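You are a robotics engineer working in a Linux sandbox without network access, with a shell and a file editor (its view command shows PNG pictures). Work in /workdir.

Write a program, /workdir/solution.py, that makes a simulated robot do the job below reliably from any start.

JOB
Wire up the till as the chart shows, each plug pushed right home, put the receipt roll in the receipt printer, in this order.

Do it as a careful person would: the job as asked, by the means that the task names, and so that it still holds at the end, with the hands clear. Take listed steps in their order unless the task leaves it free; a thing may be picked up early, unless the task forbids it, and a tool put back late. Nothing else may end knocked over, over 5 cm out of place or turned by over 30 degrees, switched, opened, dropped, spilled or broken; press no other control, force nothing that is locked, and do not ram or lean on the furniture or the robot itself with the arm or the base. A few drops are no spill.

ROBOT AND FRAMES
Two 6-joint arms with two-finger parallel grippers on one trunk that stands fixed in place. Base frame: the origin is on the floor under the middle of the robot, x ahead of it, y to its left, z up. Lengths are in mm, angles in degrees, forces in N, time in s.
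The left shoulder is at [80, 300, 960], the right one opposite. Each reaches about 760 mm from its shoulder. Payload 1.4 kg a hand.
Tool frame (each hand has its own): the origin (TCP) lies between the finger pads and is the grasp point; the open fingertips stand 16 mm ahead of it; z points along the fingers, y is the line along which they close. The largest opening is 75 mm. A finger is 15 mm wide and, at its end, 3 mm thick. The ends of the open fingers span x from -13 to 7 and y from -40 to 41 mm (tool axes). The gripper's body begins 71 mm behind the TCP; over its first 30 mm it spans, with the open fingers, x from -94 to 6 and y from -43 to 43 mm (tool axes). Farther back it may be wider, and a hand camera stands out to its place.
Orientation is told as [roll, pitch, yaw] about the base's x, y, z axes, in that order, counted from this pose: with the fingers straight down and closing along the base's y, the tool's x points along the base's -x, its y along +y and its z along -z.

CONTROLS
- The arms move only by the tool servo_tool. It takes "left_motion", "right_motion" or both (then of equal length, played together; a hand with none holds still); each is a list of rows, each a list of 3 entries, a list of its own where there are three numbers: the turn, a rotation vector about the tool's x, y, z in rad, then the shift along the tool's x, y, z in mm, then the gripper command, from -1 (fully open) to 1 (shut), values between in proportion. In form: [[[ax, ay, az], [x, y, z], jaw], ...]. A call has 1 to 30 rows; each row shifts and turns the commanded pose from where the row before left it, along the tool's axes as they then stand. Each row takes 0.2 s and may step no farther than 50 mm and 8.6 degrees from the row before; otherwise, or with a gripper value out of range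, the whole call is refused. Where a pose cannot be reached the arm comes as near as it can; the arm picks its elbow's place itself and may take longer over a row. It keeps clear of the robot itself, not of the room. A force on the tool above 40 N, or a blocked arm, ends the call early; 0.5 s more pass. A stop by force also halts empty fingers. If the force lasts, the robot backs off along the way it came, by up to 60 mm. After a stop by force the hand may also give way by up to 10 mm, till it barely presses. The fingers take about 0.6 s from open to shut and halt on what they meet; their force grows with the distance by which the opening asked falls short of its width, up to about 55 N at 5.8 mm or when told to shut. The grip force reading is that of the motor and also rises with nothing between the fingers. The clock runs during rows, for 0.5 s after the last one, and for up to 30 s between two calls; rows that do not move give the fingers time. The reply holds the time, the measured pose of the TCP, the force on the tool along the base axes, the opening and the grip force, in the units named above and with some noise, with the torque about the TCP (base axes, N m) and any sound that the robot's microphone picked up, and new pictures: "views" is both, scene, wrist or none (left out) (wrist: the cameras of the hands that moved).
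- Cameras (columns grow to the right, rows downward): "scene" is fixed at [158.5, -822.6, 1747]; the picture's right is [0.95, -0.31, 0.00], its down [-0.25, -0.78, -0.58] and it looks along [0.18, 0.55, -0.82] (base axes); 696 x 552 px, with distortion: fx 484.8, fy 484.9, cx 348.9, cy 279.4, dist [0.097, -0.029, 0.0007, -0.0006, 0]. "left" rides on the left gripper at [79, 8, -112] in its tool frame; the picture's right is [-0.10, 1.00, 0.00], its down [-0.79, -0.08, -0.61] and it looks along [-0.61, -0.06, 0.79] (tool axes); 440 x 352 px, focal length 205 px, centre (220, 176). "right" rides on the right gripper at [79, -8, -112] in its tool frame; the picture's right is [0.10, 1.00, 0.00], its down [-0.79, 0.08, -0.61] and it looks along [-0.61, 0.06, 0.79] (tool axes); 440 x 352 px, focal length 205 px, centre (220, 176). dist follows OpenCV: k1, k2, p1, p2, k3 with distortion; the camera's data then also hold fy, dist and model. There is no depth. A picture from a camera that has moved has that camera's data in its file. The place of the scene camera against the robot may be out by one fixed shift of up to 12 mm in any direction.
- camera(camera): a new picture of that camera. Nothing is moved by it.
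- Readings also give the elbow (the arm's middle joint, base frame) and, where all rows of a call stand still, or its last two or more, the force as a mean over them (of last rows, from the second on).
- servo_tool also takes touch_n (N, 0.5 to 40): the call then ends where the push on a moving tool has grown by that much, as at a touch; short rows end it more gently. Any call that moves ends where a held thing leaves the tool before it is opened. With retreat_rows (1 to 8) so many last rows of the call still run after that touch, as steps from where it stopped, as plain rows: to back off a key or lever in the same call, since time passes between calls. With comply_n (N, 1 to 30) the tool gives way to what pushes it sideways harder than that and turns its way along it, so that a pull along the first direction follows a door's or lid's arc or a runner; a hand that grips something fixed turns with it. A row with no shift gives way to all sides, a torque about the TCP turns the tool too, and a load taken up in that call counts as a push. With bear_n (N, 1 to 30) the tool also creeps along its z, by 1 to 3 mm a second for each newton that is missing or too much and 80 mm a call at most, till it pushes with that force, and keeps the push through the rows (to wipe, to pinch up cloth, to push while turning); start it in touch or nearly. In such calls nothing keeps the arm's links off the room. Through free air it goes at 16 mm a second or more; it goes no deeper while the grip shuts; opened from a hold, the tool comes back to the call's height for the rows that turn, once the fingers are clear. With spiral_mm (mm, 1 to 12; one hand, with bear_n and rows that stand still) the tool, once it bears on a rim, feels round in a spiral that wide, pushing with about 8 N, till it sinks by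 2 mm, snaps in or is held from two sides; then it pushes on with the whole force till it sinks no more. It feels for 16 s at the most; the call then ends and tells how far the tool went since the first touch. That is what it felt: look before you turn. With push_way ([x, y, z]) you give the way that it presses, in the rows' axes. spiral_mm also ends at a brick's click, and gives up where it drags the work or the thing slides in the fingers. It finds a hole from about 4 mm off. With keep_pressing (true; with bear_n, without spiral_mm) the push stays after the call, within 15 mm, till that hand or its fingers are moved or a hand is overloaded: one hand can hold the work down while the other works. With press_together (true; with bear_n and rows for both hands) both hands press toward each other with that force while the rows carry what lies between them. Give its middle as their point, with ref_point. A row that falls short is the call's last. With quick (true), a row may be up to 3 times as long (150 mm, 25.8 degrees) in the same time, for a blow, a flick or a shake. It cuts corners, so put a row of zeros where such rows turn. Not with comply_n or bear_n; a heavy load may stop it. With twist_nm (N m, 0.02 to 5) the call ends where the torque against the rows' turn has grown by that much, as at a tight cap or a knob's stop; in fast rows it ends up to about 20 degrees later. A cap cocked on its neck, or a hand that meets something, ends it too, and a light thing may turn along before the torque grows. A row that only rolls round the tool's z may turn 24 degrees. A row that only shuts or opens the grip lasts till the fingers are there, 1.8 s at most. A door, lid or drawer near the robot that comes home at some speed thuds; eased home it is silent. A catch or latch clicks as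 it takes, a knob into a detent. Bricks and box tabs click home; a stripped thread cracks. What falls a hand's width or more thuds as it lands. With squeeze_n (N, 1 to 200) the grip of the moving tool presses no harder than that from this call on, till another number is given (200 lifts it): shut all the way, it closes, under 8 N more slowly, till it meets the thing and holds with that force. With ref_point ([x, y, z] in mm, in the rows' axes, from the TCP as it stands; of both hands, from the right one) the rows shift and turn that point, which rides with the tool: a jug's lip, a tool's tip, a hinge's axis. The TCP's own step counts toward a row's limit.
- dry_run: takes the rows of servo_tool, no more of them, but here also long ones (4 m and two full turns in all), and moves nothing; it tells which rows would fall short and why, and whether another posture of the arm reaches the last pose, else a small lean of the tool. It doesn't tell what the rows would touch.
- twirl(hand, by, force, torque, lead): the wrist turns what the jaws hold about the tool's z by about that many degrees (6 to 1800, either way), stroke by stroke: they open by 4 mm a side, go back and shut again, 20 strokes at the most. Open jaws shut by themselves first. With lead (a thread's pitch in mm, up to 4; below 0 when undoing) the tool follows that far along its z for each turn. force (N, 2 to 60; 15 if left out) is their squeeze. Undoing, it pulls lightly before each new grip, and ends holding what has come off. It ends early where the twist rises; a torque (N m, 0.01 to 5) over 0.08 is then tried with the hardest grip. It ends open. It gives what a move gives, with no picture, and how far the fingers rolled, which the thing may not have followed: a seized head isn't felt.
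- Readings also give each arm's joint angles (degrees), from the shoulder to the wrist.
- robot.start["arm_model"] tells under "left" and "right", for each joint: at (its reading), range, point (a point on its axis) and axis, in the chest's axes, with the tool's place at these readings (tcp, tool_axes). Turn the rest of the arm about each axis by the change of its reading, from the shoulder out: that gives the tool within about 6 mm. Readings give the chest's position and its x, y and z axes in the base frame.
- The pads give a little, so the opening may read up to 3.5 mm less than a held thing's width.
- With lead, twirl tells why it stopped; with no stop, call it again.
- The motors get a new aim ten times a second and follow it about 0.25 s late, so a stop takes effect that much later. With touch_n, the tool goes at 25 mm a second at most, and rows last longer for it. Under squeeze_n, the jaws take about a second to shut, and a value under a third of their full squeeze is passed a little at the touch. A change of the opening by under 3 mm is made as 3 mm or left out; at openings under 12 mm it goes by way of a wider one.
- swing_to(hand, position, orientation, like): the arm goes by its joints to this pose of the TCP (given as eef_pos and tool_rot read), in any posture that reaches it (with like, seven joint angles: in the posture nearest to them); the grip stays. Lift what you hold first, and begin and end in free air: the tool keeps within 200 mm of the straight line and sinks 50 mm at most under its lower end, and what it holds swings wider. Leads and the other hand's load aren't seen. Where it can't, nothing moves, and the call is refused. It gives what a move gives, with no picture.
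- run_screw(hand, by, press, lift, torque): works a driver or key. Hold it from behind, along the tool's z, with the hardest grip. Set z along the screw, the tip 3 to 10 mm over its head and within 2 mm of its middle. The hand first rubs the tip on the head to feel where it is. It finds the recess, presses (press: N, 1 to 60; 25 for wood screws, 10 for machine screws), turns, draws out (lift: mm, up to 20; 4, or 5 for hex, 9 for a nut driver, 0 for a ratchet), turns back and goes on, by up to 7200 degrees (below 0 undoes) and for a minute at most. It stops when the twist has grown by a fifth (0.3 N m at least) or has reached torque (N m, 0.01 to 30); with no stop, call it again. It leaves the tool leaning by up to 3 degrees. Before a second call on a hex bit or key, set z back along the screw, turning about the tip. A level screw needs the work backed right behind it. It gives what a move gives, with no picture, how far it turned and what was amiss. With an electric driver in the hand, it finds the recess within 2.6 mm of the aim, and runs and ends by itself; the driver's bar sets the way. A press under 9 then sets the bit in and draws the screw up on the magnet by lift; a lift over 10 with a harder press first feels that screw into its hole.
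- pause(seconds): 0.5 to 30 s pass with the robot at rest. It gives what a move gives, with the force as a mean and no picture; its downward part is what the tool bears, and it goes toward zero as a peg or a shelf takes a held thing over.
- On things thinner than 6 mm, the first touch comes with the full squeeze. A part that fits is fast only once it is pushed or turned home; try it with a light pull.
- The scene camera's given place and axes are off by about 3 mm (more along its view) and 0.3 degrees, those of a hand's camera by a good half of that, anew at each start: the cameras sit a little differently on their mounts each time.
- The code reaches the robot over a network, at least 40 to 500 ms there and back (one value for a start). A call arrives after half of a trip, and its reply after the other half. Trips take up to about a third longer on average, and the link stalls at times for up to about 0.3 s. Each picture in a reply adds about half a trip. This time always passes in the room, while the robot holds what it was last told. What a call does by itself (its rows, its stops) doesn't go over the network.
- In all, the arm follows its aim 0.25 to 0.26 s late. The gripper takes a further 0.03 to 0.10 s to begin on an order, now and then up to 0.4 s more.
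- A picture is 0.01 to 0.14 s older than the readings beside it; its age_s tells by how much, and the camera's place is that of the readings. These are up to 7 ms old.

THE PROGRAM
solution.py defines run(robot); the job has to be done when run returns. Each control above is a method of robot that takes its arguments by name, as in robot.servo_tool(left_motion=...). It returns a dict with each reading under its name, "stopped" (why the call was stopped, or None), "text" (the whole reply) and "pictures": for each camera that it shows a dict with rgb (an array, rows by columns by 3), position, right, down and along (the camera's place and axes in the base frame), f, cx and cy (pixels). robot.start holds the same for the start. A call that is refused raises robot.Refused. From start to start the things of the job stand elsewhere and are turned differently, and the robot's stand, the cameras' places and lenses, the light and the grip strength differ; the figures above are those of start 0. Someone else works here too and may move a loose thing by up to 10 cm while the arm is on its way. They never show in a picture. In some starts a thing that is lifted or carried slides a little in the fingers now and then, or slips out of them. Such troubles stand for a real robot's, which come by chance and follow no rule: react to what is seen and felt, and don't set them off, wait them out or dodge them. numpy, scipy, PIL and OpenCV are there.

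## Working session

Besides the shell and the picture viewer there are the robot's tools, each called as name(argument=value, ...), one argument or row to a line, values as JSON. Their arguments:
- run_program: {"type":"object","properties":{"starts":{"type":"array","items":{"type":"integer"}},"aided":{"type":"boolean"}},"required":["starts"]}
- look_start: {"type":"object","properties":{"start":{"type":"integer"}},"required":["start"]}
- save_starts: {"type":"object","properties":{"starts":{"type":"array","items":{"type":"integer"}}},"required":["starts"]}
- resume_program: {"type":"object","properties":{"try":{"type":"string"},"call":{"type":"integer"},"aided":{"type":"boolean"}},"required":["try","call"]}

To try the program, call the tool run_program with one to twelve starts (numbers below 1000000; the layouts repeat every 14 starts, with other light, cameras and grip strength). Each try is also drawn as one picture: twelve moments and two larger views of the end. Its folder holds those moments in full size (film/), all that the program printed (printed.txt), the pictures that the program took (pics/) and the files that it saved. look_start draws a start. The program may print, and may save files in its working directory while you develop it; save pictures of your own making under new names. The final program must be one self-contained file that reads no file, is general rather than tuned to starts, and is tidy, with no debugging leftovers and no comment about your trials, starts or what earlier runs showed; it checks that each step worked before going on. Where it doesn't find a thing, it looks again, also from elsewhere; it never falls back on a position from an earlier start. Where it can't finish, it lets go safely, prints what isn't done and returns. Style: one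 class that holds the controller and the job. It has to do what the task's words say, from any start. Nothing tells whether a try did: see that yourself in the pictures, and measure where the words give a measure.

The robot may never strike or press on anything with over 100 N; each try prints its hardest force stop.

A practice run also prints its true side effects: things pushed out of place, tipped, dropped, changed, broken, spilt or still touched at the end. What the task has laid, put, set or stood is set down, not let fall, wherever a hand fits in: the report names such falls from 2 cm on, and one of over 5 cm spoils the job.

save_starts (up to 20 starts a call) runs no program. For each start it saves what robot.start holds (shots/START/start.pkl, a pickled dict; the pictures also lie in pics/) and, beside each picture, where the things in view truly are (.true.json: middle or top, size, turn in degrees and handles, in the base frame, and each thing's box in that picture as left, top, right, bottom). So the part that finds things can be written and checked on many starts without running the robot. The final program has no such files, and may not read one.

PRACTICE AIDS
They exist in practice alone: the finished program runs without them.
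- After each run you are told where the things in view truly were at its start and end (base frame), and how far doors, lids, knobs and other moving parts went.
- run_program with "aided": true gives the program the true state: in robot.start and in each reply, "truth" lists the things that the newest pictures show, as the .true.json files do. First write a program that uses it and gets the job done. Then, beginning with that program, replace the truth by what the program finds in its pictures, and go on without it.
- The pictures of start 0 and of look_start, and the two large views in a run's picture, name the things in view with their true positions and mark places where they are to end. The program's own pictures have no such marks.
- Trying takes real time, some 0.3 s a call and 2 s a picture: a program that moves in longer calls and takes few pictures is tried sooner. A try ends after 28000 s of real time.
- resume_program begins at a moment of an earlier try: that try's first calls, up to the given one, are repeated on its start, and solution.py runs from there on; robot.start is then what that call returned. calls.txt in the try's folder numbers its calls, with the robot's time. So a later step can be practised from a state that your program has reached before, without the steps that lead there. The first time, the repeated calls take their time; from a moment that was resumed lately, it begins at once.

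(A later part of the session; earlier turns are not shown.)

```bash
cd /workdir && cat src/a_model.py
```

```text
"""Wire up the till as its chart shows, then put the receipt roll in the printer.

Lengths are in mm. Poses are 4 x 4 matrices, given in the till's frame unless named otherwise:
its origin is on the table under the till's POWER socket, x points into the devices, y to the
left and z up. A plug's own x points along its nose, from the middle of its body.
"""
from collections import Counter, namedtuple
from contextlib import suppress
from itertools import islice, product
from types import SimpleNamespace

import cv2
import numpy as np
from scipy.linalg import block_diag
from scipy.spatial.transform import Rotation
from scipy.special import ndtr

# ---------------------------------------------------------------- what the things are like

TABLE_HEIGHT, TABLE_FRONT = 740.0, -240.0
LIGHT, DARK = (170, 175, 175), (42, 43, 47)
PAINT = {"white": (225, 225, 220), "yellow": (225, 185, 25), "red": (185, 40, 40),
         "green": (35, 130, 60), "blue": (38, 88, 195)}
HOLE = {"white": (5.5, 5.5), "yellow": (12.8, 8.8), "red": (12.8, 8.8), "green": (13, 5.4), "blue": (13, 5.4)}

# The chart joins the two sockets of each colour. Name: colour, place, shade of the face.
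SOCKETS = {
    "till POWER": ("white", np.array([0, -0.4, 103]), LIGHT),
    "till PRINTER": ("yellow", np.array([0, -50.2, 103]), LIGHT),
    "till DRAWER": ("red", np.array([0, -100, 103]), LIGHT),
    "till CARDS": ("green", np.array([0, -149.8, 103]), LIGHT),
    "till SCANNER": ("blue", np.array([0, -199.6, 103]), LIGHT),
    "power supply": ("white", np.array([0, 235, 30]), DARK),
    "receipt printer": ("yellow", np.array([0, 130, 40]), DARK),
    "cash drawer": ("red", np.array([0, -160, 40]), DARK),
    "card reader": ("green", np.array([0, -305, 40]), LIGHT),
    "scanner": ("blue", np.array([0, -415, 40]), DARK),
}

# Outer boxes of the bolted-down devices: low corner, high corner, shade.
DEVICES = {
    "power supply": ((0, 200, 0), (110, 270, 58), DARK),
    "receipt printer": ((0, 72, 0), (160, 188, 74), DARK),
    "cash drawer": ((0, -240, 0), (330, 40, 80), DARK),
    "till": ((0, -235, 80), (135, 35, 146), LIGHT),
    "card reader": ((0, -342, 0), (125, -266, 68), LIGHT),
    "scanner": ((0, -458, 0), (90, -372, 80), DARK),
    "scanner's head": ((15, -458, 80), (90, -372, 150), DARK),
}
# The screen and the chart, the power supply's switch, the wall, and the table less a skin that fingertips may touch.
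BACKGROUND = [((200, -240, 0), (500, 500, 450)), ((5, 270, 15), (40, 303, 45)),
              ((-300, 490, -740), (500, 900, 900)), ((TABLE_FRONT, -900, -99), (500, 490, -5))]

# A plug's body: length, width, height and edge radius; then the length of its nose.
PLUG = {"white": (32, 13, 13, 2.0, 9), "yellow": (32, 16, 14, 2.0, 12), "red": (32, 16, 14, 2.0, 12),
        "green": (31, 17, 11, 1.5, 8.5), "blue": (31, 17, 11, 1.5, 8.5)}
SLEEVE, LEAD_LENGTH = 11.0, 300.0
ROLL_RADIUS, ROLL_WIDTH = 23.5, 57.0
BAY = np.array([54.0, 130.3, 63.5])  # the middle of a roll that lies in the printer

# ---------------------------------------------------------------- what the hand is like

# Corners of a finger in the tool frame, with y counted outward from its inner face.
FINGER = np.array([(7.5, 0, 14.5), (0, 0, 16.3), (-17, 0, 1), (-45, 0, -40), (-58, 0, -70), (14, 0, -70),
                   (7.5, 3, 14.5), (0, 3, 16.3), (14, 22, -70), (14, 22, -55), (-58, 22, -70)], float)
PAD = np.array([2.0, 0.0, 8.0])  # the middle of the patch with which the fingertips hold a plug
GRIPPER_ROW = 236  # a hand camera's picture shows only the gripper from this row on
FULL_OPENING, WRIST_RADIUS = 75.0, 68.0
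ARMS_APART = 140.0  # the least distance between the middle lines of the two arms
# Boxes in the base frame round the slab that bears the arms, and round their feet.
TRUNK = np.array([((-80, -435, 770), (157, 435, 845)), ((45, 265, 845), (115, 335, 1000)), ((45, -335, 845), (115, -265, 1000))])

# How far off these may be: the till's first guessed pose; then, for each arm, its joints' zeros,
# its stand and its camera's mount. What is left of a joint's error drifts with posture, or is play.
ERROR_SPREAD = np.array([25, 25, 1.5, 0.1, 0.1, 5] + 2 * ([3] * 6 + [1.5] * 3 + [1.5] * 3 + [0.25] * 3))
DRIFT, PLAY = 0.25, 0.12

# ---------------------------------------------------------------- geometry

FINGERS_DOWN = np.diag([-1.0, 1.0, -1.0])


def frame(position=(0, 0, 0), axes=np.eye(3)):
    pose = np.eye(4)
    pose[:3, :3], pose[:3, 3] = axes, position
    return pose


def inverse(pose):
    return frame(-pose[:3, 3] @ pose[:3, :3], pose[:3, :3].T)


def carry(pose, points):
    return np.asarray(points) @ pose[:3, :3].T + pose[:3, 3]


def shifted(pose, shift):
    return frame(pose[:3, 3] + shift, pose[:3, :3])


def turn(vector):
    """The rotation matrix of a rotation vector in radians."""
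    return cv2.Rodrigues(np.array(vector, float))[0]


def turn_vector(axes):
    return Rotation.from_matrix(axes).as_rotvec()


def euler(roll=0.0, pitch=0.0, yaw=0.0):
    return Rotation.from_euler("xyz", [roll, pitch, yaw], degrees=True).as_matrix()


def heading(pose):
    return np.degrees(np.arctan2(pose[1, 0], pose[0, 0]))


def distance(pose, other):
    return np.linalg.norm(pose[:3, 3] - other[:3, 3])


def nudged(pose, step):
    """The pose shifted by step[:3] and turned about its origin by step[3:] degrees."""
    return frame(pose[:3, 3] + step[:3], turn(np.radians(step[3:])) @ pose[:3, :3])


def difference(goal, pose):
    """The step that nudges pose onto goal."""
    return np.r_[goal[:3, 3] - pose[:3, 3], np.degrees(turn_vector(goal[:3, :3] @ pose[:3, :3].T))]


def between(start, goal, shift, angle):
    """Evenly spaced poses after start up to goal, at most shift mm and angle degrees apart."""
    step = difference(goal, start)
    count = max(1, int(np.ceil(max(np.linalg.norm(step[:3]) / shift, np.linalg.norm(step[3:]) / angle))))
    return [nudged(start, step * (i + 1) / count) for i in range(count)]


def spread(*deviations):
    """The covariance of independent errors."""
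    return np.diag(np.square(deviations, dtype=float))


def lattice(*axes):
    return np.stack(np.meshgrid(*axes, indexing="ij"), -1).astype(float)


def box_distance(points, low, high):
    """Signed distance of the points from a box."""
    outside = np.maximum(np.subtract(low, points), np.subtract(points, high))
    return np.linalg.norm(np.maximum(outside, 0), axis=-1) + np.minimum(outside.max(-1), 0)


def linkage(arm, joints):
    """The tool's pose in the base frame at these joint angles, with each joint's axis and a point on it."""
    axes, shift, hinges, points = np.eye(3), np.zeros(3), [], []
    for axis, point, angle in zip(arm.axes, arm.points, np.radians(joints - arm.zero)):
        hinges.append(axes @ axis)
        points.append(axes @ point + shift)
        step = turn(axis * angle)
        shift, axes = shift + axes @ (point - step @ point), axes @ step
    return frame(shift, axes) @ arm.tool, np.array(hinges), np.array(points)


def skeleton(arm, joints):
    """The tool's pose, and points along the upper arm, the forearm, the wrist and the hand, in the base frame."""
    tool, _, points = linkage(arm, joints)
    corners = np.vstack([points[1:5], carry(tool, (-43, 0, -100))])
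    return tool, np.linspace(corners[:-1], corners[1:], 8, axis=1)


def forward(arm, joints):
    """The tool's pose at these joint angles, and its change with each angle (per degree)."""
    pose, hinges, points = linkage(arm, joints)
    return pose, np.vstack([np.radians(np.cross(hinges, pose[:3, 3] - points)).T, hinges.T])


def solve_joints(arm, goal, joints, limits=(-360, 360)):
    """Joint angles near the given ones for a tool pose in the base frame, and the miss that remains."""
    scale = np.array([1, 1, 1, 3, 3, 3.0])
    for _ in range(25):
        pose, jacobian = forward(arm, joints)
        miss, jacobian = difference(goal, pose) * scale, jacobian * scale[:, None]
        if np.abs(miss).max() < 0.003:
            break
        step = np.linalg.solve(jacobian.T @ jacobian + 0.01 * np.eye(6), jacobian.T @ miss)
        joints = np.clip(joints + step * min(1, 25 / np.abs(step).max()), *limits)
    return joints, np.linalg.norm(miss)


def hand_axes(yaw=0.0, tilt=0.0, lean=0.0):
    """The hand's axes with its fingers tilted forward, then leant to the left, then turned."""
    return euler(lean, 0, yaw) @ euler(pitch=-tilt) @ FINGERS_DOWN


def finger_corners(opening):
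    """The corners of the two fingers in the tool frame."""
    return np.array([(FINGER + [0, opening / 2, 0]) * [1, side, 1] for side in (1, -1)])


def hand_balls(opening):
    """Centres and radii of balls that outline the hand, with its wrist and its camera, in the tool frame."""
    corners = finger_corners(opening)
    edges = [np.linspace(corners[:, a], corners[:, b], 6)
             for a, b in ((2, 3), (3, 4), (0, 5), (6, 9), (7, 10), (1, 2), (8, 10))]
    body = lattice(np.linspace(-94, 10, 9), np.linspace(-46, 46, 3), [-71, -101])
    rack = lattice(np.linspace(-94, -76, 5), [-30, 0, 30], [-51])
    points = np.vstack([np.reshape(part, (-1, 3)) for part in (edges, body, rack)])
    round_parts = [(-43, 0, -130, 36), (-43, 0, -170, 45), (-43, 0, -235, 48),
                   (82, 0, -116, 24), (55, 0, -114, 10), (30, 0, -114, 10)]
    return np.vstack([np.c_[points, np.zeros(len(points))], round_parts])


def ball_distance(pose, balls, boxes):
    """The least distance between some balls, given in the frame of this pose, and some boxes."""
    return (box_distance(carry(pose, balls[:, :3])[:, None], boxes[:, 0], boxes[:, 1]) - balls[:, 3:]).min()


def roll_of(pose):
    """How far a plug is tipped about its length, from -90 to 90 degrees."""
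    return (np.degrees(np.arctan2(pose[2, 1], pose[2, 2])) + 90) % 180 - 90


def on_side(pose):
    return abs(roll_of(pose)) > 55


def girth(kind, pose):
    """How wide and how high a plug or the roll is as it lies at this pose."""
    if kind == "roll":
        return ROLL_WIDTH, 2 * ROLL_RADIUS
    return PLUG[kind][2:0:-1] if on_side(pose) else PLUG[kind][1:3]


def lying(kind, x, y, yaw, roll=0.0):
    """The pose of a plug on the table."""
    axes, (_, width, height, radius, _) = euler(roll, 0, yaw), PLUG[kind]
    return frame((x, y, abs(axes[2, 1:]) @ [width / 2 - radius, height / 2 - radius] + radius), axes)


def is_loose(pose):
    """Whether a plug lies on the table, rather than sits in a socket."""
    return pose[2, 3] < 25


def grip_pose(kind, pose, grip):
    """The hand's pose for a grip on a plug or the roll at this pose; on the table, the fingertips go right down."""
    axes = euler(yaw=heading(pose)) @ hand_axes(grip.skew, grip.tilt, grip.lean)
    hand = frame(carry(pose, (grip.slide, 0, 0)) - axes @ PAD, axes)
    if kind == "roll" or not is_loose(pose):
        return shifted(hand, [0, 0, grip.lift])
    lowest = carry(hand, finger_corners(girth(kind, pose)[0] + grip.room))[..., 2].min()
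    table = max(-0.5, pose[2, 3] - lying(kind, 0, 0, 0, roll_of(pose))[2, 3])
    return shifted(hand, [0, 0, table + grip.lift - lowest])


def clamped(hand, pose):
    """How a thing at this pose sits in the tool frame once the fingers have shut on it; a loose plug lines up."""
    held = inverse(hand) @ pose
    across = held[:3, 1 + abs(held[1, 1:3]).argmax()]
    swing = np.cross(across * np.sign(across[1]), [0, 1, 0]) * is_loose(pose)
    return frame(held[:3, 3] * [1, 0, 1], turn(swing / np.sinc(np.arcsin(np.linalg.norm(swing)) / np.pi)) @ held[:3, :3])


def breadth(kind, held):
    """How far apart the fingers stand on a plug that sits like this in the tool frame."""
    _, width, height, radius, _ = PLUG[kind]
    return abs(held[1, 1:3]) @ [width - 2 * radius, height - 2 * radius] + 2 * radius


def tip_of(kind, pose):
    """The tip of the nose of a plug at this pose."""
    length, _, _, _, nose = PLUG[kind]
    return carry(pose, (length / 2 + nose, 0, 0))


def seated(socket, depth=None, offset=(0, 0), pitch=0.0):
    """The pose of a plug that is home in a socket, or has its nose so deep in it and that far off it in y and z."""
    colour, place, _ = SOCKETS[socket]
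    length, _, _, _, nose = PLUG[colour]
    return frame(place + [nose if depth is None else depth, *offset], euler(pitch=pitch)) @ frame((-length / 2 - nose, 0, 0))


def loop_of(colour):
    """The box round a lead that hangs between its two sockets."""
    low, high = sorted(place[1] for paint, place, _ in SOCKETS.values() if paint == colour)
    return np.array([(-45 - 0.45 * np.sqrt(LEAD_LENGTH ** 2 - (high - low) ** 2), low - 35, -20), (0, high + 35, 105)])
```

```bash
cd /workdir && cat src/e_core.py
```

```text
# ---------------------------------------------------------------- the robot and its job

JOINTS = [0, 1, 3, 4, 5, 6]  # the readings that belong to real joints
SLACK = np.array([0.3, 1.05, 0.9, 0.85, 0.7, 0.68])  # degrees a joint trails its aim, through friction
STIFFNESS = np.array([80.0, 80.0, 80.0, 10.0, 10.0, 10.0])  # N m per rad
SPARE = np.array([[6, 6, 22, 6, 6, 6], [6, 6, 10, 6, 6, 6]])  # degrees that a planned posture keeps from the joints' limits
SIDE_PLAY = 1.5  # mm by which the hand swings on unread when an arm that reaches sideways pushes ahead
STILL = 4  # rows that let an arm come to rest
AHEAD, DOWN = np.array([1.0, 0, 0]), np.array([0, 0, -1.0])

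ORDER = ["yellow", "white", "red", "green", "blue"]  # it keeps each low socket free of hanging leads until it has its plug
# The pushes that drive a plug home, in N: ever harder, and to one side or another to free it where it binds.
PUSHES = np.array([(8, 0, 0), (15, 0, 0), (21, 0, 0), (25, 0, -2), (28, 0, -4), (29, 0, 3), (30, 3, -1), (31, -3, -1)], float)
PUSHING_ELBOW, PICKING_ELBOW = 45, 38  # degrees that the elbow has to stay bent for a push, and for a grip
HANGING = 340.0  # the height of the top of a lead whose other end just clears the table
INSPECTIONS = (0, 25), (25, 25), (-25, 25), (45, 25), (-45, 40), (-30, 50), (-60, 40)  # yaw and tilt to look at a plug
HOME_WITHIN = 1.7  # mm that a plug may seem to stand out when it is right home
PATIENCE = 15  # setbacks at one step before it is given up

# How the hand is turned against a thing, how much wider the fingers stand than it, and where on it they land.
Grip = namedtuple("Grip", "tilt lean skew room slide lift")

# Ways to hold a plug for a socket, as (tilt, lean, slide). A later group serves where the arm can use none before it:
# a very steep one for a socket close to the trunk, leaning ones for a socket far to the side.
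HOLDS = [[*product((43, 48.5, 35), [0], (-3, -7, -10, 1)), (27, 0, -10), (27, 0, -13), (20, 0, -13)],
         [(14, 0, -15)],
         [*product((48.5, 55), (30, -30), (-3, -7))]]
BY_THE_CORD = -45  # the slide of a grip on the cord behind a plug


class Setback(Exception):
    """A step did not work."""


def is_plain(grip):
    return abs(grip.lean) < 5


def fellow(socket):
    """The socket at the other end of this one's lead."""
    return next(name for name in SOCKETS if name != socket and SOCKETS[name][0] == SOCKETS[socket][0])


def tool_reading(reply, name):
    return frame(reply[name + "_eef_pos"], euler(*reply[name + "_tool_rot"]) @ FINGERS_DOWN)


class TillJob:
    def __init__(self, robot):
        self.robot, self.reply = robot, robot.start
        self.pops = 0  # how often a plug was heard to come out unmeant, since they were last checked
        self.arms = [self.make_arm(name, first) for name, first in (("left", 6), ("right", 21))]
        self.take(robot.start)
        for arm in self.arms:
            arm.aim = arm.rest = arm.joints
        self.rough = self.till = np.eye(4)  # the till in the base frame: first guess and best estimate
        self.errors, self.fixes, self.fit = np.zeros(len(ERROR_SPREAD)), [], None
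        self.order, self.plugs, self.roll, self.roll_loaded = list(ORDER), [], None, False
        self.setbacks, self.boldness, self.dice = Counter(), 0, np.random.default_rng(0)
        self.litter = {colour: np.zeros(TABLE_GRID.shape[:2], np.float32) for colour in PAINT}
        self.litter["edge"] = (TABLE_GRID[..., 0] < TABLE_FRONT + 2).astype(np.float32)  # a finger would catch on it

    def make_arm(self, name, first):
        start = self.robot.start
        model, chest = start["arm_model"][name], np.array(start["chest position"])
        axes, limits = np.array(model["axis"])[JOINTS], np.array(model["range"])[JOINTS].T
        limits[0, 2] = max(limits[0, 2], 10)  # the elbow is never quite stretched
        arm = SimpleNamespace(
            name=name, side=1 if name == "left" else -1, axes=axes / np.linalg.norm(axes, axis=1)[:, None],
            points=np.array(model["point"])[JOINTS] + chest, zero=np.array(model["at"])[JOINTS],
            limits=limits, tool=frame(model["tcp"] + chest, Rotation.from_matrix(np.transpose(model["tool_axes"])).as_matrix()),
            joints=np.array(start[name + "_joint angles"])[JOINTS],
            errors=slice(first, first + 15), travel=0.0, opening=FULL_OPENING, width=FULL_OPENING, held=None,
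            table=np.array([-0.2, 0.15]), ready=False, parked=False)
        arm.mount = inverse(tool_reading(start, name)) @ make_view(start["pictures"][name]).pose
        return arm

    def other(self, arm):
        return self.arms[arm is self.arms[0]]

    # ------------------------------------------------------------ where the hands truly are

    def model(self, arm, joints, drift=0):
        """The hand's and its camera's pose, and how the camera's changes with the errors and the joints."""
        offsets, stand, mount = np.split(self.errors[arm.errors], [6, 9])
        tool, jacobian = forward(arm, joints + offsets + drift)
        hand = inverse(self.till) @ shifted(tool, stand)
        camera = hand @ nudged(arm.mount, mount)

        def at_camera(axes, pivot):
            change = np.kron(np.eye(2), axes)
            change[:3, 3:] = np.radians(np.cross(axes.T, camera[:3, 3] - pivot)).T
            return change

        by_joints = at_camera(self.till[:3, :3].T, hand[:3, 3]) @ jacobian
        by_errors = np.zeros((6, len(self.errors)))
        by_errors[:, :6] = -at_camera(self.till[:3, :3].T, 0)
        by_errors[:, arm.errors] = np.hstack([by_joints, -by_errors[:, :3], np.kron(np.eye(2), hand[:3, :3])])
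        return hand, camera, by_errors, by_joints

    def likeness(self, arm, joints, travel):
        """Covariance of the joints' leftover error in this posture with that at each fix."""
        apart = np.linalg.norm([fix.joints - joints for fix in self.fixes], axis=1)
        since = np.abs([fix.travel - travel for fix in self.fixes])
        return ([fix.arm is arm for fix in self.fixes]
                * (DRIFT ** 2 * np.exp(-(apart / 50) ** 2 / 2) + PLAY ** 2 * np.exp(-since / 15)))

    def calibrate(self):
        """Fit the till's place and the arms' errors to all camera poses measured so far."""
        self.fixes = self.fixes[-120:]
        likeness = np.kron([self.likeness(fix.arm, fix.joints, fix.travel) for fix in self.fixes], np.ones((6, 6)))
        for _ in range(3 if len(self.fixes) < 12 else 1):
            _, cameras, by_errors, by_joints = zip(*(self.model(fix.arm, fix.joints) for fix in self.fixes))
            misses = np.concatenate([difference(fix.pose, camera) for fix, camera in zip(self.fixes, cameras)])
            by_errors, by_joints = np.vstack(by_errors), np.vstack(by_joints)
            trust = np.linalg.inv((by_errors * ERROR_SPREAD ** 2) @ by_errors.T + likeness * (by_joints @ by_joints.T)
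                                  + block_diag(*(fix.noise for fix in self.fixes)))
            weights = trust @ (misses + by_errors @ self.errors)
            self.errors = ERROR_SPREAD ** 2 * (weights @ by_errors)
            self.till = nudged(self.rough, self.errors[:6])
        self.fit = SimpleNamespace(by_errors=by_errors, by_joints=by_joints, trust=trust, weights=weights)

    def drift(self, arm, joints):
        if not self.fixes:
            return np.zeros(6)
        travel = arm.travel + np.linalg.norm(joints - arm.joints)
        return np.repeat(self.likeness(arm, joints, travel), 6) * self.fit.weights @ self.fit.by_joints

    def hand(self, arm, joints=None):
        joints = arm.joints if joints is None else joints
        return self.model(arm, joints, self.drift(arm, joints))[0]

    def joints_for(self, arm, pose, near=None, spare=SPARE):
        """The joint readings at which the hand is truly at this pose, or None if it is out of reach."""
        offsets, stand, _ = np.split(self.errors[arm.errors], [6, 9])
        goal, (low, high) = shifted(self.till @ pose, -stand), arm.limits + np.multiply([[1], [-1]], spare)
        if near is None:
            wrist = carry(goal, [-43, 0, -240]) - arm.points[0]
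            near = np.clip([-arm.side * np.degrees(np.arctan2(wrist[1], wrist[0])), 25, 90, 30, 90, 0] - offsets, low, high)
        joints, miss = solve_joints(arm, goal, near + offsets, offsets + [np.minimum(low, near - 1), np.maximum(high, near + 1)])
        return None if miss > 0.5 else joints - offsets - self.drift(arm, joints - offsets)

    def look(self, arm):
        """Take a picture with a hand's camera; the sockets in it improve the calibration."""
        self.drive(arm, [], still=1, views="wrist")
        view = make_view(self.reply["pictures"][arm.name])
        view.hand, view.pose, by_errors, by_joints = self.model(arm, arm.joints, self.drift(arm, arm.joints))
        view.table = arm.table
        if arm.held and not arm.held.known:
            self.sight_held(view, arm.held)
        self.mask_gripper(view, arm)
        unmarked = view.free.copy()
        for thing in filter(None, self.plugs + [self.roll]):
            pose = view.pose @ thing.in_camera if thing is arm.held else thing.pose
            if carry(inverse(view.pose), pose[:3, 3])[2] > 60:
                for part in parts_of(thing.kind):
                    cover(view.free, project(view, carry(pose, part)), 1 if thing is arm.held else 2)
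        covariance = ((by_errors * ERROR_SPREAD ** 2) @ by_errors.T + (DRIFT ** 2 + PLAY ** 2) * by_joints @ by_joints.T
                      + spread(0.3, 0.3, 0.3, 0.1, 0.1, 0.1))
        if self.fixes:
            shared = ((by_errors * ERROR_SPREAD ** 2) @ self.fit.by_errors.T
                      + by_joints @ self.fit.by_joints.T * np.repeat(self.likeness(arm, arm.joints, arm.travel), 6))
            covariance -= shared @ self.fit.trust @ shared.T
        view.marks, pose, noise = track(view, covariance)
        if view.marks:
            self.fixes.append(SimpleNamespace(arm=arm, joints=arm.joints, travel=arm.travel, pose=pose, noise=noise))
            self.calibrate()
            view.hand, view.pose, _, _ = self.model(arm, arm.joints, self.drift(arm, arm.joints))
        view.free, view.mount = unmarked, inverse(view.hand) @ view.pose
        hue = table_hue(view)
        view.table = arm.table = arm.table if hue is None else hue
        return view

    @staticmethod
    def sight_held(view, thing):
        """Measure how a thing sits in the fingers, as the median of its last three sightings."""
        view.free[GRIPPER_ROW:] = 0
        loose = spread(4, 2, 4, 0.5, 0.5, 0.5) if thing.kind == "roll" else spread(1, 3, 3, 0.5, 5, 0.5)
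        gripped = view.pose @ thing.gripped
        fit = best_fit(fit_outline(view, gripped @ frame(shift), thing.kind, loose, (6, 3, 2, 1.5), TINT_AT_SOCKETS)
                       for shift in ((0, 0, 0), (0, -3, 0), (0, 3, 0), (0, 0, -4), (0, 0, 4)))
        if fit.share > 0.4:
            thing.sightings.append(difference(inverse(gripped) @ fit.pose, np.eye(4)))
        if thing.sightings:
            thing.in_camera = thing.gripped @ nudged(np.eye(4), np.median(thing.sightings[-3:], 0))

    @staticmethod
    def mask_gripper(view, arm):
        """Mask the fingers; a thing between them tells more closely where they are."""
        view.free[GRIPPER_ROW:] = 0
        middle, margin = ((arm.mount @ arm.held.in_camera)[1, 3], 2) if arm.held else (0, 5)
        for finger in finger_corners(arm.width):
            cover(view.free, project(view, finger + [0, middle, 0], arm.mount), margin)

    def in_hand(self, arm):
        """The pose of the held thing in the tool frame."""
        return nudged(arm.mount, self.errors[arm.errors][9:]) @ arm.held.in_camera

    # ------------------------------------------------------------ moving

    def take(self, reply):
        """Note the readings of a reply."""
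        self.reply = reply
        self.pops += "heard: pop" in reply["text"]
        for arm in self.arms:
            rounded = np.array(reply[arm.name + "_joint angles"])[JOINTS]
            joints = solve_joints(arm, tool_reading(reply, arm.name), rounded)[0]
            arm.travel += max(0.0, np.linalg.norm(joints - arm.joints) - 0.15)
            arm.joints, arm.width = joints, reply[arm.name + "_width"]

    def drive(self, arm, aims, still=STILL, **options):
        """Lead the joints' aims through these values; False if the robot stopped on the way."""
        jaw, rows, aims = 1 - 2 * arm.opening / FULL_OPENING, [], list(aims) or [arm.aim]
        pose = forward(arm, arm.aim)[0]
        for aim in aims + aims[-1:] * (still - 1):
            for step in between(pose, forward(arm, aim)[0], 45, 8):
                move, pose = inverse(pose) @ step, step
                rows.append([turn_vector(move[:3, :3]).tolist(), move[:3, 3].tolist(), jaw])
        arm.aim = aims[-1]
        for first in range(0, len(rows), 30):
            try:
                self.take(self.robot.servo_tool(**{arm.name + "_motion": rows[first:first + 30]}, **options))
            except self.robot.Refused as refusal:
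                arm.aim = arm.joints
                raise Setback(f"a move was refused ({refusal})") from refusal
            if self.reply["stopped"] or "commanded pose" in self.reply["text"] or "out of reach" in self.reply["text"]:
                self.restart_aim(arm)
                break
        if arm.held and arm.width < arm.held.width - 4:
            raise Setback(f"the {arm.held.kind} slipped out of the fingers")
        return arm.aim is aims[-1]

    def restart_aim(self, arm):
        """After a call that ended early, make the arm's aim the pose where it stands."""
        ending = self.reply
        if "commanded pose" not in ending["text"]:
            with suppress(self.robot.Refused):
                self.take(self.robot.swing_to(hand=arm.name, position=ending[arm.name + "_eef_pos"],
                                              orientation=ending[arm.name + "_tool_rot"], like=ending[arm.name + "_joint angles"]))
        arm.aim, self.reply = arm.joints, ending

    def follow(self, arm, poses, pace=30.0):
        """Move the hand through these poses at pace mm a row, leading each joint by its slack.

        Where a joint lands short, its aim is taken to lie a little short too."""
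        pose, joints, lead, aims = self.hand(arm), arm.joints, np.clip(arm.aim - arm.joints, -SLACK, SLACK), []
        for goal in poses:
            for pose in between(pose, goal, pace, pace / 5):
                following = self.joints_for(arm, pose, joints, 1)
                if following is None or np.abs(following - joints).max() > 30:
                    raise Setback("a pose is out of reach")
                change, joints = following - joints, following
                lead = np.where(abs(change) > 0.03, np.sign(change) * SLACK, lead)
                aims.append(joints + lead)
        if not self.drive(arm, aims):
            raise Setback(f"the arm was stopped ({self.reply['stopped'] or 'out of reach'})")
        arm.aim = arm.aim - 0.3 * np.clip(joints - arm.joints, -2, 2) * (abs(change) > 0.2)

    def joint_step(self, arm, joints, step):
        """The change of the joints that nudges the hand by a small step."""
        jacobian = forward(arm, joints)[1]
        step = np.kron(np.eye(2), self.till[:3, :3]) @ step
        return np.linalg.solve(jacobian.T @ jacobian + 1e-3 * np.eye(6), jacobian.T @ step)

    def give(self, arm, joints, force, point):
        """How far each joint's aim has to lead for a force on a point of the tool frame."""
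        tool, jacobian = forward(arm, joints)
        force = self.till[:3, :3] @ force
        load = np.r_[np.degrees(force), np.cross(tool[:3, :3] @ point, force)]
        return np.degrees(load @ jacobian / 1000 / STIFFNESS)

    def stance(self, arm, goal, way):
        """The joints at a goal, and their change for each mm along way."""
        joints = self.joints_for(arm, goal, arm.joints, 1)
        if joints is None:
            raise Setback("a pose is out of reach")
        return joints, self.joint_step(arm, joints, np.r_[way, 0, 0, 0])

    def settle(self, arm, goal, way, within, tries, beyond=0.0, force=0.0):
        """Run up to a pose along way, again and again, until the hand lands within so many mm of it.

        Every joint arrives from the same side each time. With beyond, the run is aimed so much farther,
        to end in touch, and then leans on with the force; only the miss across the way counts."""
        for _ in range(tries):
            joints, advance = self.stance(arm, shifted(goal, way * beyond), way)
            lead, back = np.copysign(SLACK, advance), np.copysign(np.maximum(abs(advance) * (7 + 1.5 * beyond), 0.2), advance)
            aims = [joints - back - 1.3 * lead] * 2 + [joints - back + 0.3 * lead]
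            aims += [joints + lead - back * share for share in (0.75, 0.5, 0.25, 0, 0)]
            if force:
                lean = self.give(arm, joints, force * way, tip_of(arm.held.kind, self.in_hand(arm)))
                aims += [aims[-1] + lean / 2, aims[-1] + lean]
            if not self.drive(arm, aims):
                raise Setback(f"the arm was stopped ({self.reply['stopped'] or 'out of reach'})")
            miss = difference(goal, self.hand(arm))
            if beyond:
                miss = np.r_[miss[:3] - way * (miss[:3] @ way), 0, 0, 0]
            arm.aim = arm.aim - 0.5 * np.clip(self.joint_step(arm, joints, miss), -2, 2)
            if np.linalg.norm(miss) < within:
                return

    def press(self, arm, goal, force):
        """Push toward a pose with a pulse of this force, keeping the soft wrist straight."""
        size = np.linalg.norm(force)
        joints, advance = self.stance(arm, goal, force / size)
        ramp = np.r_[min(2.5, size / 4):size:4.5] / size
        lean = self.give(arm, joints, force, tip_of(arm.held.kind, self.in_hand(arm)))
        self.drive(arm, joints + np.copysign(SLACK, advance) + np.outer(np.r_[ramp, 1, 1, 1, ramp[::-1]], lean))

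    def set_jaws(self, arm, opening, **options):
        """Open or shut the fingers; a stop by force halts them, and then they are told again."""
        arm.opening = opening
        for _ in range(3):
            if self.drive(arm, [], still=6, **options):
                return

    # ------------------------------------------------------------ finding a way

    def obstacles(self, arm):
        """Boxes round what this arm's hand has to keep clear of."""
        boxes = [box[:2] for box in DEVICES.values()] + BACKGROUND
        boxes += [SOCKETS[plug.socket][1] + np.array([(-42, -9, -7), (0, 9, 7)]) for plug in self.plugs if plug.socket]
        other = self.other(arm)
        bodies = [(carry(self.hand(other, other.rest), hand_balls(20)[:, :3]), 40)]
        if self.roll and self.roll is not arm.held:
            bodies.append((carry(self.roll.pose, parts_of("roll")[0]), 1))
        return np.array(boxes + [(points.min(0) - margin, points.max(0) + margin) for points, margin in bodies])

    def clearances(self, arm, poses, opening, load=np.zeros((0, 3)), boxes=None):
        """The distance of the hand and its load from the obstacles, at each of these poses."""
        balls = np.vstack([hand_balls(opening), np.c_[load, np.zeros(len(load))]])
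        boxes = self.obstacles(arm) if boxes is None else boxes
        return np.array([ball_distance(pose, balls, boxes) for pose in poses])

    def reaches(self, arm, poses, joints=None, margin=25.0):
        """Whether the arm can pass through these poses, without a jump of its joints and with its links clear."""
        lows, highs = np.transpose([box[:2] for box in DEVICES.values()], (1, 0, 2))
        other, balls = self.other(arm), hand_balls(25)
        resting = skeleton(other, other.rest)[1].reshape(-1, 1, 1, 3)
        for pose in poses:
            before, joints = joints, self.joints_for(arm, pose, joints)
            if joints is None or (before is not None and np.abs(joints - before).max() > 30):
                return False
            tool, links = skeleton(arm, joints)
            if (box_distance(carry(pose @ inverse(tool), links[2])[:, None], lows, highs).min() < WRIST_RADIUS
                    or ball_distance(tool, balls, TRUNK) < 11 + margin / 2.5
                    or np.linalg.norm(links - resting, axis=-1).min() < ARMS_APART + margin):
                return False
        return True

    def crossings(self, arm, start, goal):
        """Ways from one pose to another: straight, by way of an easy posture, and as the joints would go."""
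        middle = (start[:3, 3] + goal[:3, 3]) / 2
        ways = [[start, goal], [start, frame(middle, hand_axes(self.bearing(arm, middle), 25)), goal]]
        ends = [self.joints_for(arm, start, arm.joints), self.joints_for(arm, goal)]
        if ends[0] is not None and ends[1] is not None:
            ways.append([start, *(self.hand(arm, joints) for joints in np.linspace(*ends, 7)[1:-1]), goal])
        return ways

    def travel(self, arm, goal, height=150.0, pull=(0, 0, 0)):
        """Take the hand to a pose by a short free way that crosses at about this height or more.

        pull shifts the top of the first rise, so that a lead in the hand stays slack."""
        start, opening = self.hand(arm), max(arm.width, arm.opening)
        load = carry(self.in_hand(arm), np.vstack(parts_of(arm.held.kind))) if arm.held else np.zeros((0, 3))
        ends = self.clearances(arm, [start, goal], opening, load)
        ways = []
        for rise, back, share in product((0, 45, 90, -25), (1000, -70, -130), (1, 0)[:1 + np.any(pull)]):
            up, over = (shifted(pose, [min(0, back - pose[0, 3]), 0, max(0, height + rise - pose[2, 3])])
                        for pose in (shifted(start, np.multiply(pull, share)), goal))
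            flat = [self.joints_for(arm, pose) is None for pose in (up, over)]  # at full stretch the hand cannot rise
            for crossing in self.crossings(arm, start if flat[0] else up, goal if flat[1] else over):
                stops = [start, *crossing, goal]
                way = [pose for a, b in zip(stops, stops[1:]) for pose in between(a, b, 30, 6)]
                ways.append((len(way) + 10 * (1 - share) + 25 * (rise < 0) + 8 * (len(crossing) > 3) + 60 * sum(flat), way))
        boxes, rated = self.obstacles(arm), []
        for length, way in sorted(ways, key=lambda item: item[0]):
            if rated and length > min(rated)[0]:
                break
            apart = np.linalg.norm([[pose[:3, 3] - end[:3, 3] for end in (start, goal)] for pose in way], axis=2)
            wanted = np.minimum((ends - 2 + 0.1 * apart).min(1), 18)
            lack = (wanted - self.clearances(arm, way, opening, load, boxes)).max()
            if lack < 10 and self.reaches(arm, way, arm.joints, 0):
                rated.append((length + 4 * max(lack, 0), len(rated), way))
        if not rated:
            if start[2, 3] < 230 and not arm.held:
                self.follow(arm, [shifted(start, [-15, 0, 40])], 12)
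            raise Setback("there is no free way")
        arm.parked = False
        self.follow(arm, min(rated)[2])

    def bearing(self, arm, point):
        """The direction of a point from the arm's shoulder."""
        way = point - carry(inverse(self.till), arm.points[0])
        return np.degrees(np.arctan2(way[1], way[0]))

    def park(self, arm):
        """Draw an arm back to its own side."""
        for out in (580, 460, 380, 320, 260):
            pose = inverse(self.till) @ frame((280, arm.side * out, TABLE_HEIGHT + 200), FINGERS_DOWN)
            joints = self.joints_for(arm, pose)
            if not arm.parked and joints is not None and self.clearances(arm, [pose], 20)[0] > 20:
                self.travel(arm, pose, 170)
                arm.parked, arm.rest = True, joints

    def turn_to(self, arm):
        """Make room for this arm to work; if the other cannot go back, keep clear of it where it is."""
        other = self.other(arm)
        try:
            self.park(other)
        except Setback:
            other.rest = other.joints
```

```bash
cd /workdir && cat src/d_plugs.py; cat dev/dbg.py | head -120; cat build.sh
```

```text
# ---------------------------------------------------------------- plugs and the roll in pictures

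# How each paint differs from the table in log(red / green) and log(blue / green).
HUE = {"white": (0.145, -0.16), "yellow": (0.43, -2.0), "red": (1.7, -0.22),
       "green": (-0.95, -0.95), "blue": (-0.55, 0.55)}
# Weights of red, green and blue that make a plug stand out from the table, the fingers and the devices.
TINT = {"yellow": (0.3, 0.7, -1), "red": (1, -0.9, -0.1), "green": (-0.6, 1, -0.5), "blue": (-1, -0.6, 1)}
TINT_AT_SOCKETS = {**TINT, "blue": (-1, 0, 1)}  # blind to the edges between light and dark devices
TABLE_GRID = lattice(np.r_[-270:70:1.5], np.r_[-700:500:1.5], [7])[:, :, 0]

# A thing's pose, the share of its outline that the picture bears out, and the pose's covariance.
Fit = namedtuple("Fit", "pose share covariance")


def parts_of(kind):
    """The corners of a thing's body and, for a plug, those of its nose."""
    if kind == "roll":
        return [shape_of(kind)[0]]
    length, width, height, _, nose = PLUG[kind]
    corners = lattice(*[[-0.5, 0.5]] * 3).reshape(-1, 3)
    return [corners * [length, width, height], corners * [nose, *HOLE[kind]] + [(length + nose) / 2, 0, 0]]


def grid_cells(points):
    """The points as pixels of a map over TABLE_GRID."""
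    return (points[..., 1::-1] - TABLE_GRID[0, 0, 1::-1]) / 1.5


def in_sight(view, points):
    shown = (sample(view.free, project(view, points)) > 0.99) & (carry(inverse(view.pose), points)[..., 2] > 60)
    boxes = [(np.subtract(low, 3), np.add(high, 3)) for low, high, _ in DEVICES.values()]
    shown[shown] = ~hidden(points[shown], view.pose[:3, 3], boxes)
    return shown


def hues(view):
    log = np.log(blurred(view.image, 0.7) + 4)
    return log[..., ::2] - log[..., 1:2]


def table_hue(view):
    """The table's hue in this view, or None if it shows too little of it from above."""
    points = TABLE_GRID[40:160:5, 70:-40:5]
    way = view.pose[:3, 3] - points
    seen = sample(hues(view), project(view, points))[in_sight(view, points) & (way[..., 2] > np.hypot(*way.T[:2]).T)]
    return np.median(seen, 0) if len(seen) > 500 else None


def paint_in(view, colour):
    """How much each pixel looks like this paint, from 0 to 1."""
    hue, way = hues(view) - view.table, np.array(HUE[colour])
    if colour == "white":
        level = cv2.medianBlur(view.image[..., 0].astype(np.uint8), 101) + 4.0
        paint = (np.clip(2.2 - 12 * np.linalg.norm(hue - way, axis=2), 0, 1)
                 * np.clip(3 * blurred(view.image[..., 0], 0.7) / level - 2.6, 0, 1))
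    else:
        along, across = hue @ way / (way @ way), hue @ [way[1], -way[0]] / (way @ way)
        paint = np.clip(4 * along - 1, 0, 1) * np.clip(4 - 7 * abs(across) / np.maximum(along, 0.1), 0, 1)
    return (paint * view.free).astype(np.float32)


def plug_blobs(paint, colour):
    """Rough poses of the plugs in a map of one paint over TABLE_GRID."""
    _, width, height, _, _ = PLUG[colour]
    thick = blurred(paint, 2.7)
    peaks = (thick == cv2.dilate(thick, np.ones((15, 15)))) & (thick > 0.55)
    parts = [(lattice(np.r_[-12:13:4], [-4, 0, 4], [0]), 1.0), (lattice([-19, -22, -25], [0], [0]), 0.4),
             (lattice(np.r_[-24:25:8], [-width / 2 - 7, width / 2 + 7], [0]), -1.0),
             (lattice([-23, 23], [-6, 6], [0]), -0.4), (lattice([23, 29, 33], [0], [0]), -0.3)]
    points = np.vstack([part.reshape(-1, 3) for part, _ in parts])
    weights = np.concatenate([np.full(part[..., 0].size, weight / part[..., 0].size) for part, weight in parts])
    yaws = np.r_[0:360:10]
    turned = np.array([points @ euler(yaw=yaw).T for yaw in yaws])
    found = []
    for peak in TABLE_GRID[peaks][np.argsort(-thick[peaks])[:10]]:
        centres = (peak + lattice(np.r_[-8:9:2], np.r_[-8:9:2], [0])).reshape(-1, 3)
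        cells = grid_cells(centres[:, None, None] + turned).reshape(-1, len(points), 2)
        scores = (sample(paint, cells) @ weights).reshape(len(centres), -1)
        i, j = np.unravel_index(scores.argmax(), scores.shape)
        if scores[i, j] > 0.6 and all(np.linalg.norm(centres[i] - pose[:3, 3]) > 12 for pose in found):
            found.append(frame((*centres[i, :2], height / 2), euler(yaw=yaws[j])))
    return found


def shape_of(thing):
    """The corners of a plug's or the roll's core, the radius that rounds them, and the balls of a plug's sleeve."""
    if thing == "roll":
        rim = np.array([euler(pitch=angle)[0] * (ROLL_RADIUS - 0.5) for angle in range(0, 360, 15)])
        return np.vstack([rim + [0, side * (ROLL_WIDTH / 2 - 0.5), 0] for side in (1, -1)]), 0.5, np.zeros((0, 4))
    length, width, height, radius, _ = PLUG[thing]
    corners = lattice(*[[-1, 1]] * 3).reshape(-1, 3) * (np.array([length, width, height]) / 2 - radius)
    return corners, radius, np.linspace((-length / 2, 0, 0, 4), (-length / 2 - SLEEVE, 0, 0, 3), 9)


def outline_of(view, pose, thing):
    """Points of a thing's core, the picture's directions from them to its outline, and how far out that lies."""
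    corners, radius, sleeve = shape_of(thing)
    pixels = project(view, carry(pose, corners)).astype(np.float32)
    hull = cv2.convexHull(pixels, returnPoints=False).ravel()
    scale = view.focal[0] / max(carry(inverse(view.pose), pose[:3, 3])[2], 30)
    balls, outline = project(view, carry(pose, sleeve[:, :3])), []

    def square_to(way):
        return np.array([way[1], -way[0]]) / max(np.linalg.norm(way), 1e-6)

    for a, b in zip(hull, np.roll(hull, -1)):
        out = square_to(pixels[b] - pixels[a])
        out *= np.sign(out @ (pixels[a] - pixels.mean(0)))
        count = int(np.linalg.norm(pixels[b] - pixels[a]) / 1.5)
        for share in (np.arange(count) + 0.5) / max(count, 1):
            edge = pixels[a] + share * (pixels[b] - pixels[a]) + out * radius * scale
            if (np.linalg.norm(edge - balls, axis=1) > sleeve[:, 3] * scale + 1.5).all():
                outline.append([*(corners[a] + share * (corners[b] - corners[a])), *out, radius])
    for (*point, girth), pixel in zip(sleeve[1:-1], balls[1:-1]):
        for out in np.outer((1, -1), square_to(balls[-1] - balls[0])):
            if cv2.pointPolygonTest(pixels[hull], tuple(pixel + out * girth * scale), True) < -2 - radius * scale:
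                outline.append([*point, *out, girth])
    points, outs, radii = np.split(np.reshape(outline, (-1, 6)), [3, 5], axis=1)
    return points, outs, radii[:, 0]


def signal_of(view, thing, tints):
    """A grey picture in which this thing is bright, and what lies around it is near or under zero."""
    if thing == "roll":
        palest = view.image.min(2)
        return blurred(palest - 0.7 * np.median(palest[:GRIPPER_ROW]), 0.8)
    red, blue = np.exp(view.table)
    return blurred(view.image @ tints.get(thing, (0.3, 0.7, -(0.3 * red + 0.7) / blue)), 0.6)


def fit_outline(view, guess, thing, covariance, reaches, tints=TINT):
    """Lay a thing's outline on the picture, from a guess with this covariance in the thing's own axes."""
    signal = signal_of(view, thing, tints)
    step, trust = np.zeros(6), np.linalg.inv(covariance)

    def posed(change):
        return guess @ nudged(np.eye(4), change)

    def outline(change):
        placed = carry(posed(change), points)
        depth = np.maximum(carry(inverse(view.pose), placed)[:, 2], 30)
        return project(view, placed) + outs * (radii * view.focal[0] / depth)[:, None]

    for reach in reaches:
        points, outs, radii = outline_of(view, posed(step), thing)
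        if len(points) < 12:
            return Fit(guess, 0.0, covariance)
        lines = outline(step)[:, None] + np.arange(-reach - 2.5, reach + 2.51, 0.5)[:, None] * outs[:, None]
        profile, each = sample(signal, lines), np.arange(len(points))
        fall = profile[:, 2:-6] - profile[:, 6:-2]
        edginess = fall * np.clip(1 - np.maximum(profile[:, 8:], 0) / np.maximum(profile[:, :-8], 1), 0, 1)
        at = edginess[:, 1:-1].argmax(1) + 1
        for _ in range(2):
            at = np.clip(at + np.argmax([fall[each, at + k] for k in (-1, 0, 1)], 0) - 1, 1, fall.shape[1] - 2)
        a, b, c = (fall[each, at + k] for k in (-1, 0, 1))
        exact = np.clip(0.5 * (a - c) / np.minimum(a - 2 * b + c, -1e-6), -1, 1)
        edges = lines[each, at + 4] + outs * 0.5 * exact[:, None]
        found = ((sample(view.free, lines).min(1) > 0.5)
                 & (edginess[each, at] > max(3, 0.25 * np.percentile(edginess.max(1), 70))))
        for _ in range(4):
            miss = ((edges - outline(step)) * outs).sum(1)
            slope = np.transpose([((edges - outline(step + e / 100)) * outs).sum(1) - miss for e in np.eye(6)]) * 100
            weighted = slope.T * found / (1 + (miss / (0.3 * reach)) ** 2) / 0.8 ** 2
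            covariance = np.linalg.inv(weighted @ slope + trust)
            step = step - covariance @ (weighted @ miss + trust @ step)
    return Fit(posed(step), np.mean(found & (abs(miss) < 0.67 * reaches[-1])), covariance)


def best_fit(fits):
    return max(fits, key=lambda fit: fit.share)


def fit_lying(view, guess, colour, turns, shifts=((0, 0),), flat_within=22):
    """Fit a plug that lies on the table near a guess, starting from these further rolls and these shifts of it.

    Its lead may hold it tipped or with its tail up; if it is nearly level, it is taken to lie flat."""
    fits = []
    for turning, shift in product(turns, shifts):
        start = lying(colour, *guess[:2, 3] + euler(yaw=heading(guess))[:2, :2] @ shift, heading(guess), roll_of(guess) + turning)
        if not is_loose(guess):
            start[2, 3] = guess[2, 3]
        level = np.kron(np.eye(2), euler(roll_of(guess) + turning))
        fit = fit_outline(view, start, colour, level.T @ spread(5, 5, 2.5, 12, 6, 8) @ level, (7, 4, 2.5, 1.5))
        fits.append((fit.share - 0.13 * bool(turning), fit))
    pose, share, covariance = max(fits, key=lambda item: item[0])[1]
    roll, pitch, yaw = Rotation.from_matrix(pose[:3, :3]).as_euler("xyz", degrees=True)
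    symmetry = 90 if PLUG[colour][1] == PLUG[colour][2] else 180
    roll = (roll + symmetry / 2) % symmetry - symmetry / 2
    return Fit(frame(pose[:3, 3], euler(roll * (abs(roll) > flat_within), pitch * (abs(pitch) > 5), yaw)), share, covariance)


def spot_roll(view):
    """The fit of the roll on the table or on its cradle, or None."""
    points = TABLE_GRID[::2, ::2] + [0, 0, 20]
    paint = blurred(sample(paint_in(view, "white"), project(view, points)) * in_sight(view, points), 4)
    if paint.max() < 0.6:
        return None
    place = points.reshape(-1, 3)[paint.argmax()]
    fit = best_fit(fit_outline(view, frame(place, euler(yaw=yaw)), "roll", spread(12, 12, 2.5, 0.5, 0.5, 15), (12, 7, 4, 2.5))
                   for yaw in range(-90, 90, 30))
    return fit if fit.share > 0.45 else None


def read_table(view, covered):
    """What a view shows of the table, leaving out the bodies whose corners are given.

    Gives where it is in sight, the map of each paint, and the plugs as (colour, fit)."""
    mask = np.ones_like(view.free)
    for corners in covered:
        if carry(inverse(view.pose), corners)[:, 2].min() > 30:
            cover(mask, project(view, corners), 4)
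    pixels = project(view, TABLE_GRID)
    shown = in_sight(view, TABLE_GRID) & (sample(mask, pixels) > 0.99)
    on_table = shown & (TABLE_GRID[..., 0] > TABLE_FRONT + 6)
    paints = {colour: sample(paint_in(view, colour), pixels) * on_table for colour in PAINT}
    coloured = np.max([paints[colour] for colour in TINT], 0)
    paints["white"] *= cv2.dilate(coloured, np.ones((3, 3))) < 0.3  # the blurred rim of a colour can look white
    plugs = [(colour, fit_lying(view, guess, colour, (0, 90))) for colour in PAINT for guess in plug_blobs(paints[colour], colour)]
    return shown, paints, [(colour, fit) for colour, fit in plugs if fit.share > 0.5]


# ======================================================== development only
import pickle as _pk, time as _time, traceback as _tb
np.set_printoptions(precision=1,suppress=True,linewidth=220)
_LOG=[]; _F=open('dbg.txt','a',buffering=1); _N=[0]
def _s(a):
    if isinstance(a,(float,np.floating)): return '%.2f'%a
    if isinstance(a,np.ndarray): return '['+' '.join('%.1f'%x for x in a.ravel())+']'
    return str(a)
def say(*a): print('%4d'%_N[0],*map(_s,a),file=_F)
class Rec:
    def __init__(s,robot): s._r=robot; s.start=robot.start; s.Refused=robot.Refused; _LOG.append(('start',{},robot.start))
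    def __getattr__(s,n):
        def f(**k):
            r=getattr(s._r,n)(**k); _N[0]+=1; _LOG.append((n,k,{a:b for a,b in r.items() if a!='pictures'}))
            extra=[l for l in r['text'].split('\n') if not l.startswith(('left_','right_','chest','time','stops so far','picture','{','left joints','right joints','head'))]
            if extra and n!='camera': say('!!',extra)
            return r
        return f
def pose6(T): return np.r_[T[:3,3],Rotation.from_matrix(T[:3,:3]).as_euler('xyz',degrees=True)].round(1)
def hand6(T): return pose6(T@frame(axes=FINGERS_DOWN))
def p3(T): return '(%.0f %.0f %.0f / %.0f)'%(*T[:3,3],heading(T))
def dump(): _pk.dump(_LOG,open('log.pkl','wb'))
def wrap(name,before=None,after=None):
    old=getattr(TillJob,name)
    def f(self,*a,**k):
        x=before(self,*a,**k) if before else None; r=old(self,*a,**k)
        if after: after(self,r,x,*a,**k)
        return r
    setattr(TillJob,name,f)
def _after_look(self,v,before,arm,*a,**k):
    h=arm.held
    say('  look',arm.name[0],'marks',v.marks,hand6(v.hand),'corr',difference(v.hand,before)[:3],*(('held',_best[0],pose6(frame(axes=hand_axes(0,47))@self.in_hand(arm))) if h else ()))
    _LOG.append(('view',dict(arm=arm.name,n=_N[0],pose=v.pose,hand=v.hand,mount=v.mount,marks=v.marks,joints=arm.joints,width=arm.width,travel=arm.travel,till=self.till,nominal=arm.mount,table=v.table,
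        fix=(self.fixes[-1].pose,self.fixes[-1].noise) if v.marks else None,held=h and (h.kind,h.in_camera,h.gripped),plugs=[(p.kind,p.pose,p.socket) for p in self.plugs],roll=self.roll and self.roll.pose),self.reply))
wrap('look',lambda s,arm,*a,**k:s.hand(arm),_after_look)
wrap('drive',lambda s,arm,*a,**k:(arm.joints,arm.aim),lambda s,r,x,arm,aims,*a,**k:_LOG.append(('drive',dict(n=_N[0],arm=arm.name,q0=x[0],a0=x[1],q=arm.joints,a=arm.aim,rows=len(aims)),None)))
def p4(T): return p3(T)+('R%.0f'%roll_of(T) if abs(roll_of(T))>3 else '')+('P%.0f'%np.degrees(-T[2,0]) if abs(T[2,0])>.06 else '')
def g4(g): return '(t%g l%.0f k%g r%g s%g u%g)'%tuple(g)
wrap('note_table',None,lambda s,*a:say('  table',*['%s%s%.1f%s'%(p.kind[0],p4(p.pose),p.share,'' if p.fresh else '?') for p in s.plugs if not p.socket],'roll',s.roll and p3(s.roll.pose)))
_cur=[None]
wrap('attempt',lambda s,name,*a:_cur.__setitem__(0,name))
wrap('plan_shift',None,lambda s,r,*a:say('SHIFT',r and p3(r[2]),r and r[3]))
wrap('laying_way',None,lambda s,r,x,arm,so,place:r and say('LAY',p3(place),pose6(r[2]@s.in_hand(arm)).round().astype(int).tolist()[2:]))
def _state(s): _pk.dump({k:v for k,v in vars(s).items() if k not in('robot','reply')},open('state_%d.pkl'%_N[0],'wb'))
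wrap('recover',lambda s,why:(_state(s),say('SETBACK',_cur[0],':',why,[a.width for a in s.arms])))
wrap('pick',lambda s,arm,plug,grip,**k:say('WORK',_cur[0],':',arm.name[0],plug.kind,p4(plug.pose),g4(grip)),lambda s,r,x,arm,thing,grip,**k:say('  picked w',arm.width,'prior',pose6(frame(axes=hand_axes(0,47))@s.in_hand(arm))))
_sock=[None]
def _nose(s,arm): return s.nose(arm)-SOCKETS[_sock[0]][1]
wrap('push_home',lambda s,arm,socket,*a:(_sock.__setitem__(0,socket),say('  aligned',_nose(s,arm))),lambda s,r,x,arm,socket,*a:say('HOME' if r else 'MISSED',socket))
wrap('press',None,lambda s,r,x,arm,goal,force:say('  press',int(force[0]),_nose(s,arm)) if arm.held and _sock[0] else 0)
_fo=fit_outline; _best=[0]
def best_fit(fits):
    r=max(fits,key=lambda f:f.share); _best[0]=r.share; return r
wrap('inspect',None,lambda s,r,x,plug,view:say('  out',plug.socket,r,_best[0]))
def run(robot):
    j=TillJob(Rec(robot)); t=_time.time()
    try: (experiment if 'experiment' in globals() else TillJob.run)(j)
    except BaseException: say(_tb.format_exc()); raise
    finally: say('END',j.reply['time'],'real %.0f'%(_time.time()-t),'cpu %.0f'%_time.process_time(),{k:int(v) for k,v in j.setbacks.items() if v>=1}); dump()
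wrap('check_bay',None,lambda s,r,x:say('BAY ok',_best[0]))
wrap('take_roll',lambda s:say('WORK roll',p3(s.roll.pose)),lambda s,r,x:say('  picked w',r.width))
_print=print
def print(*a,**k):
    if k or not str(a[0]).startswith('Setback'): _print(*a,**k)
#!/bin/bash
# build.sh [extra dev file]: src/*.py -> dev/main.py ; solution.py = main + dbg + extra ; "final" = main only
cd /workdir; cat src/*.py > dev/main.py
if [ "$1" = final ]; then cp dev/main.py solution.py; else cat dev/main.py dev/dbg.py dev/$1 > solution.py; fi
python -m py_compile solution.py
```

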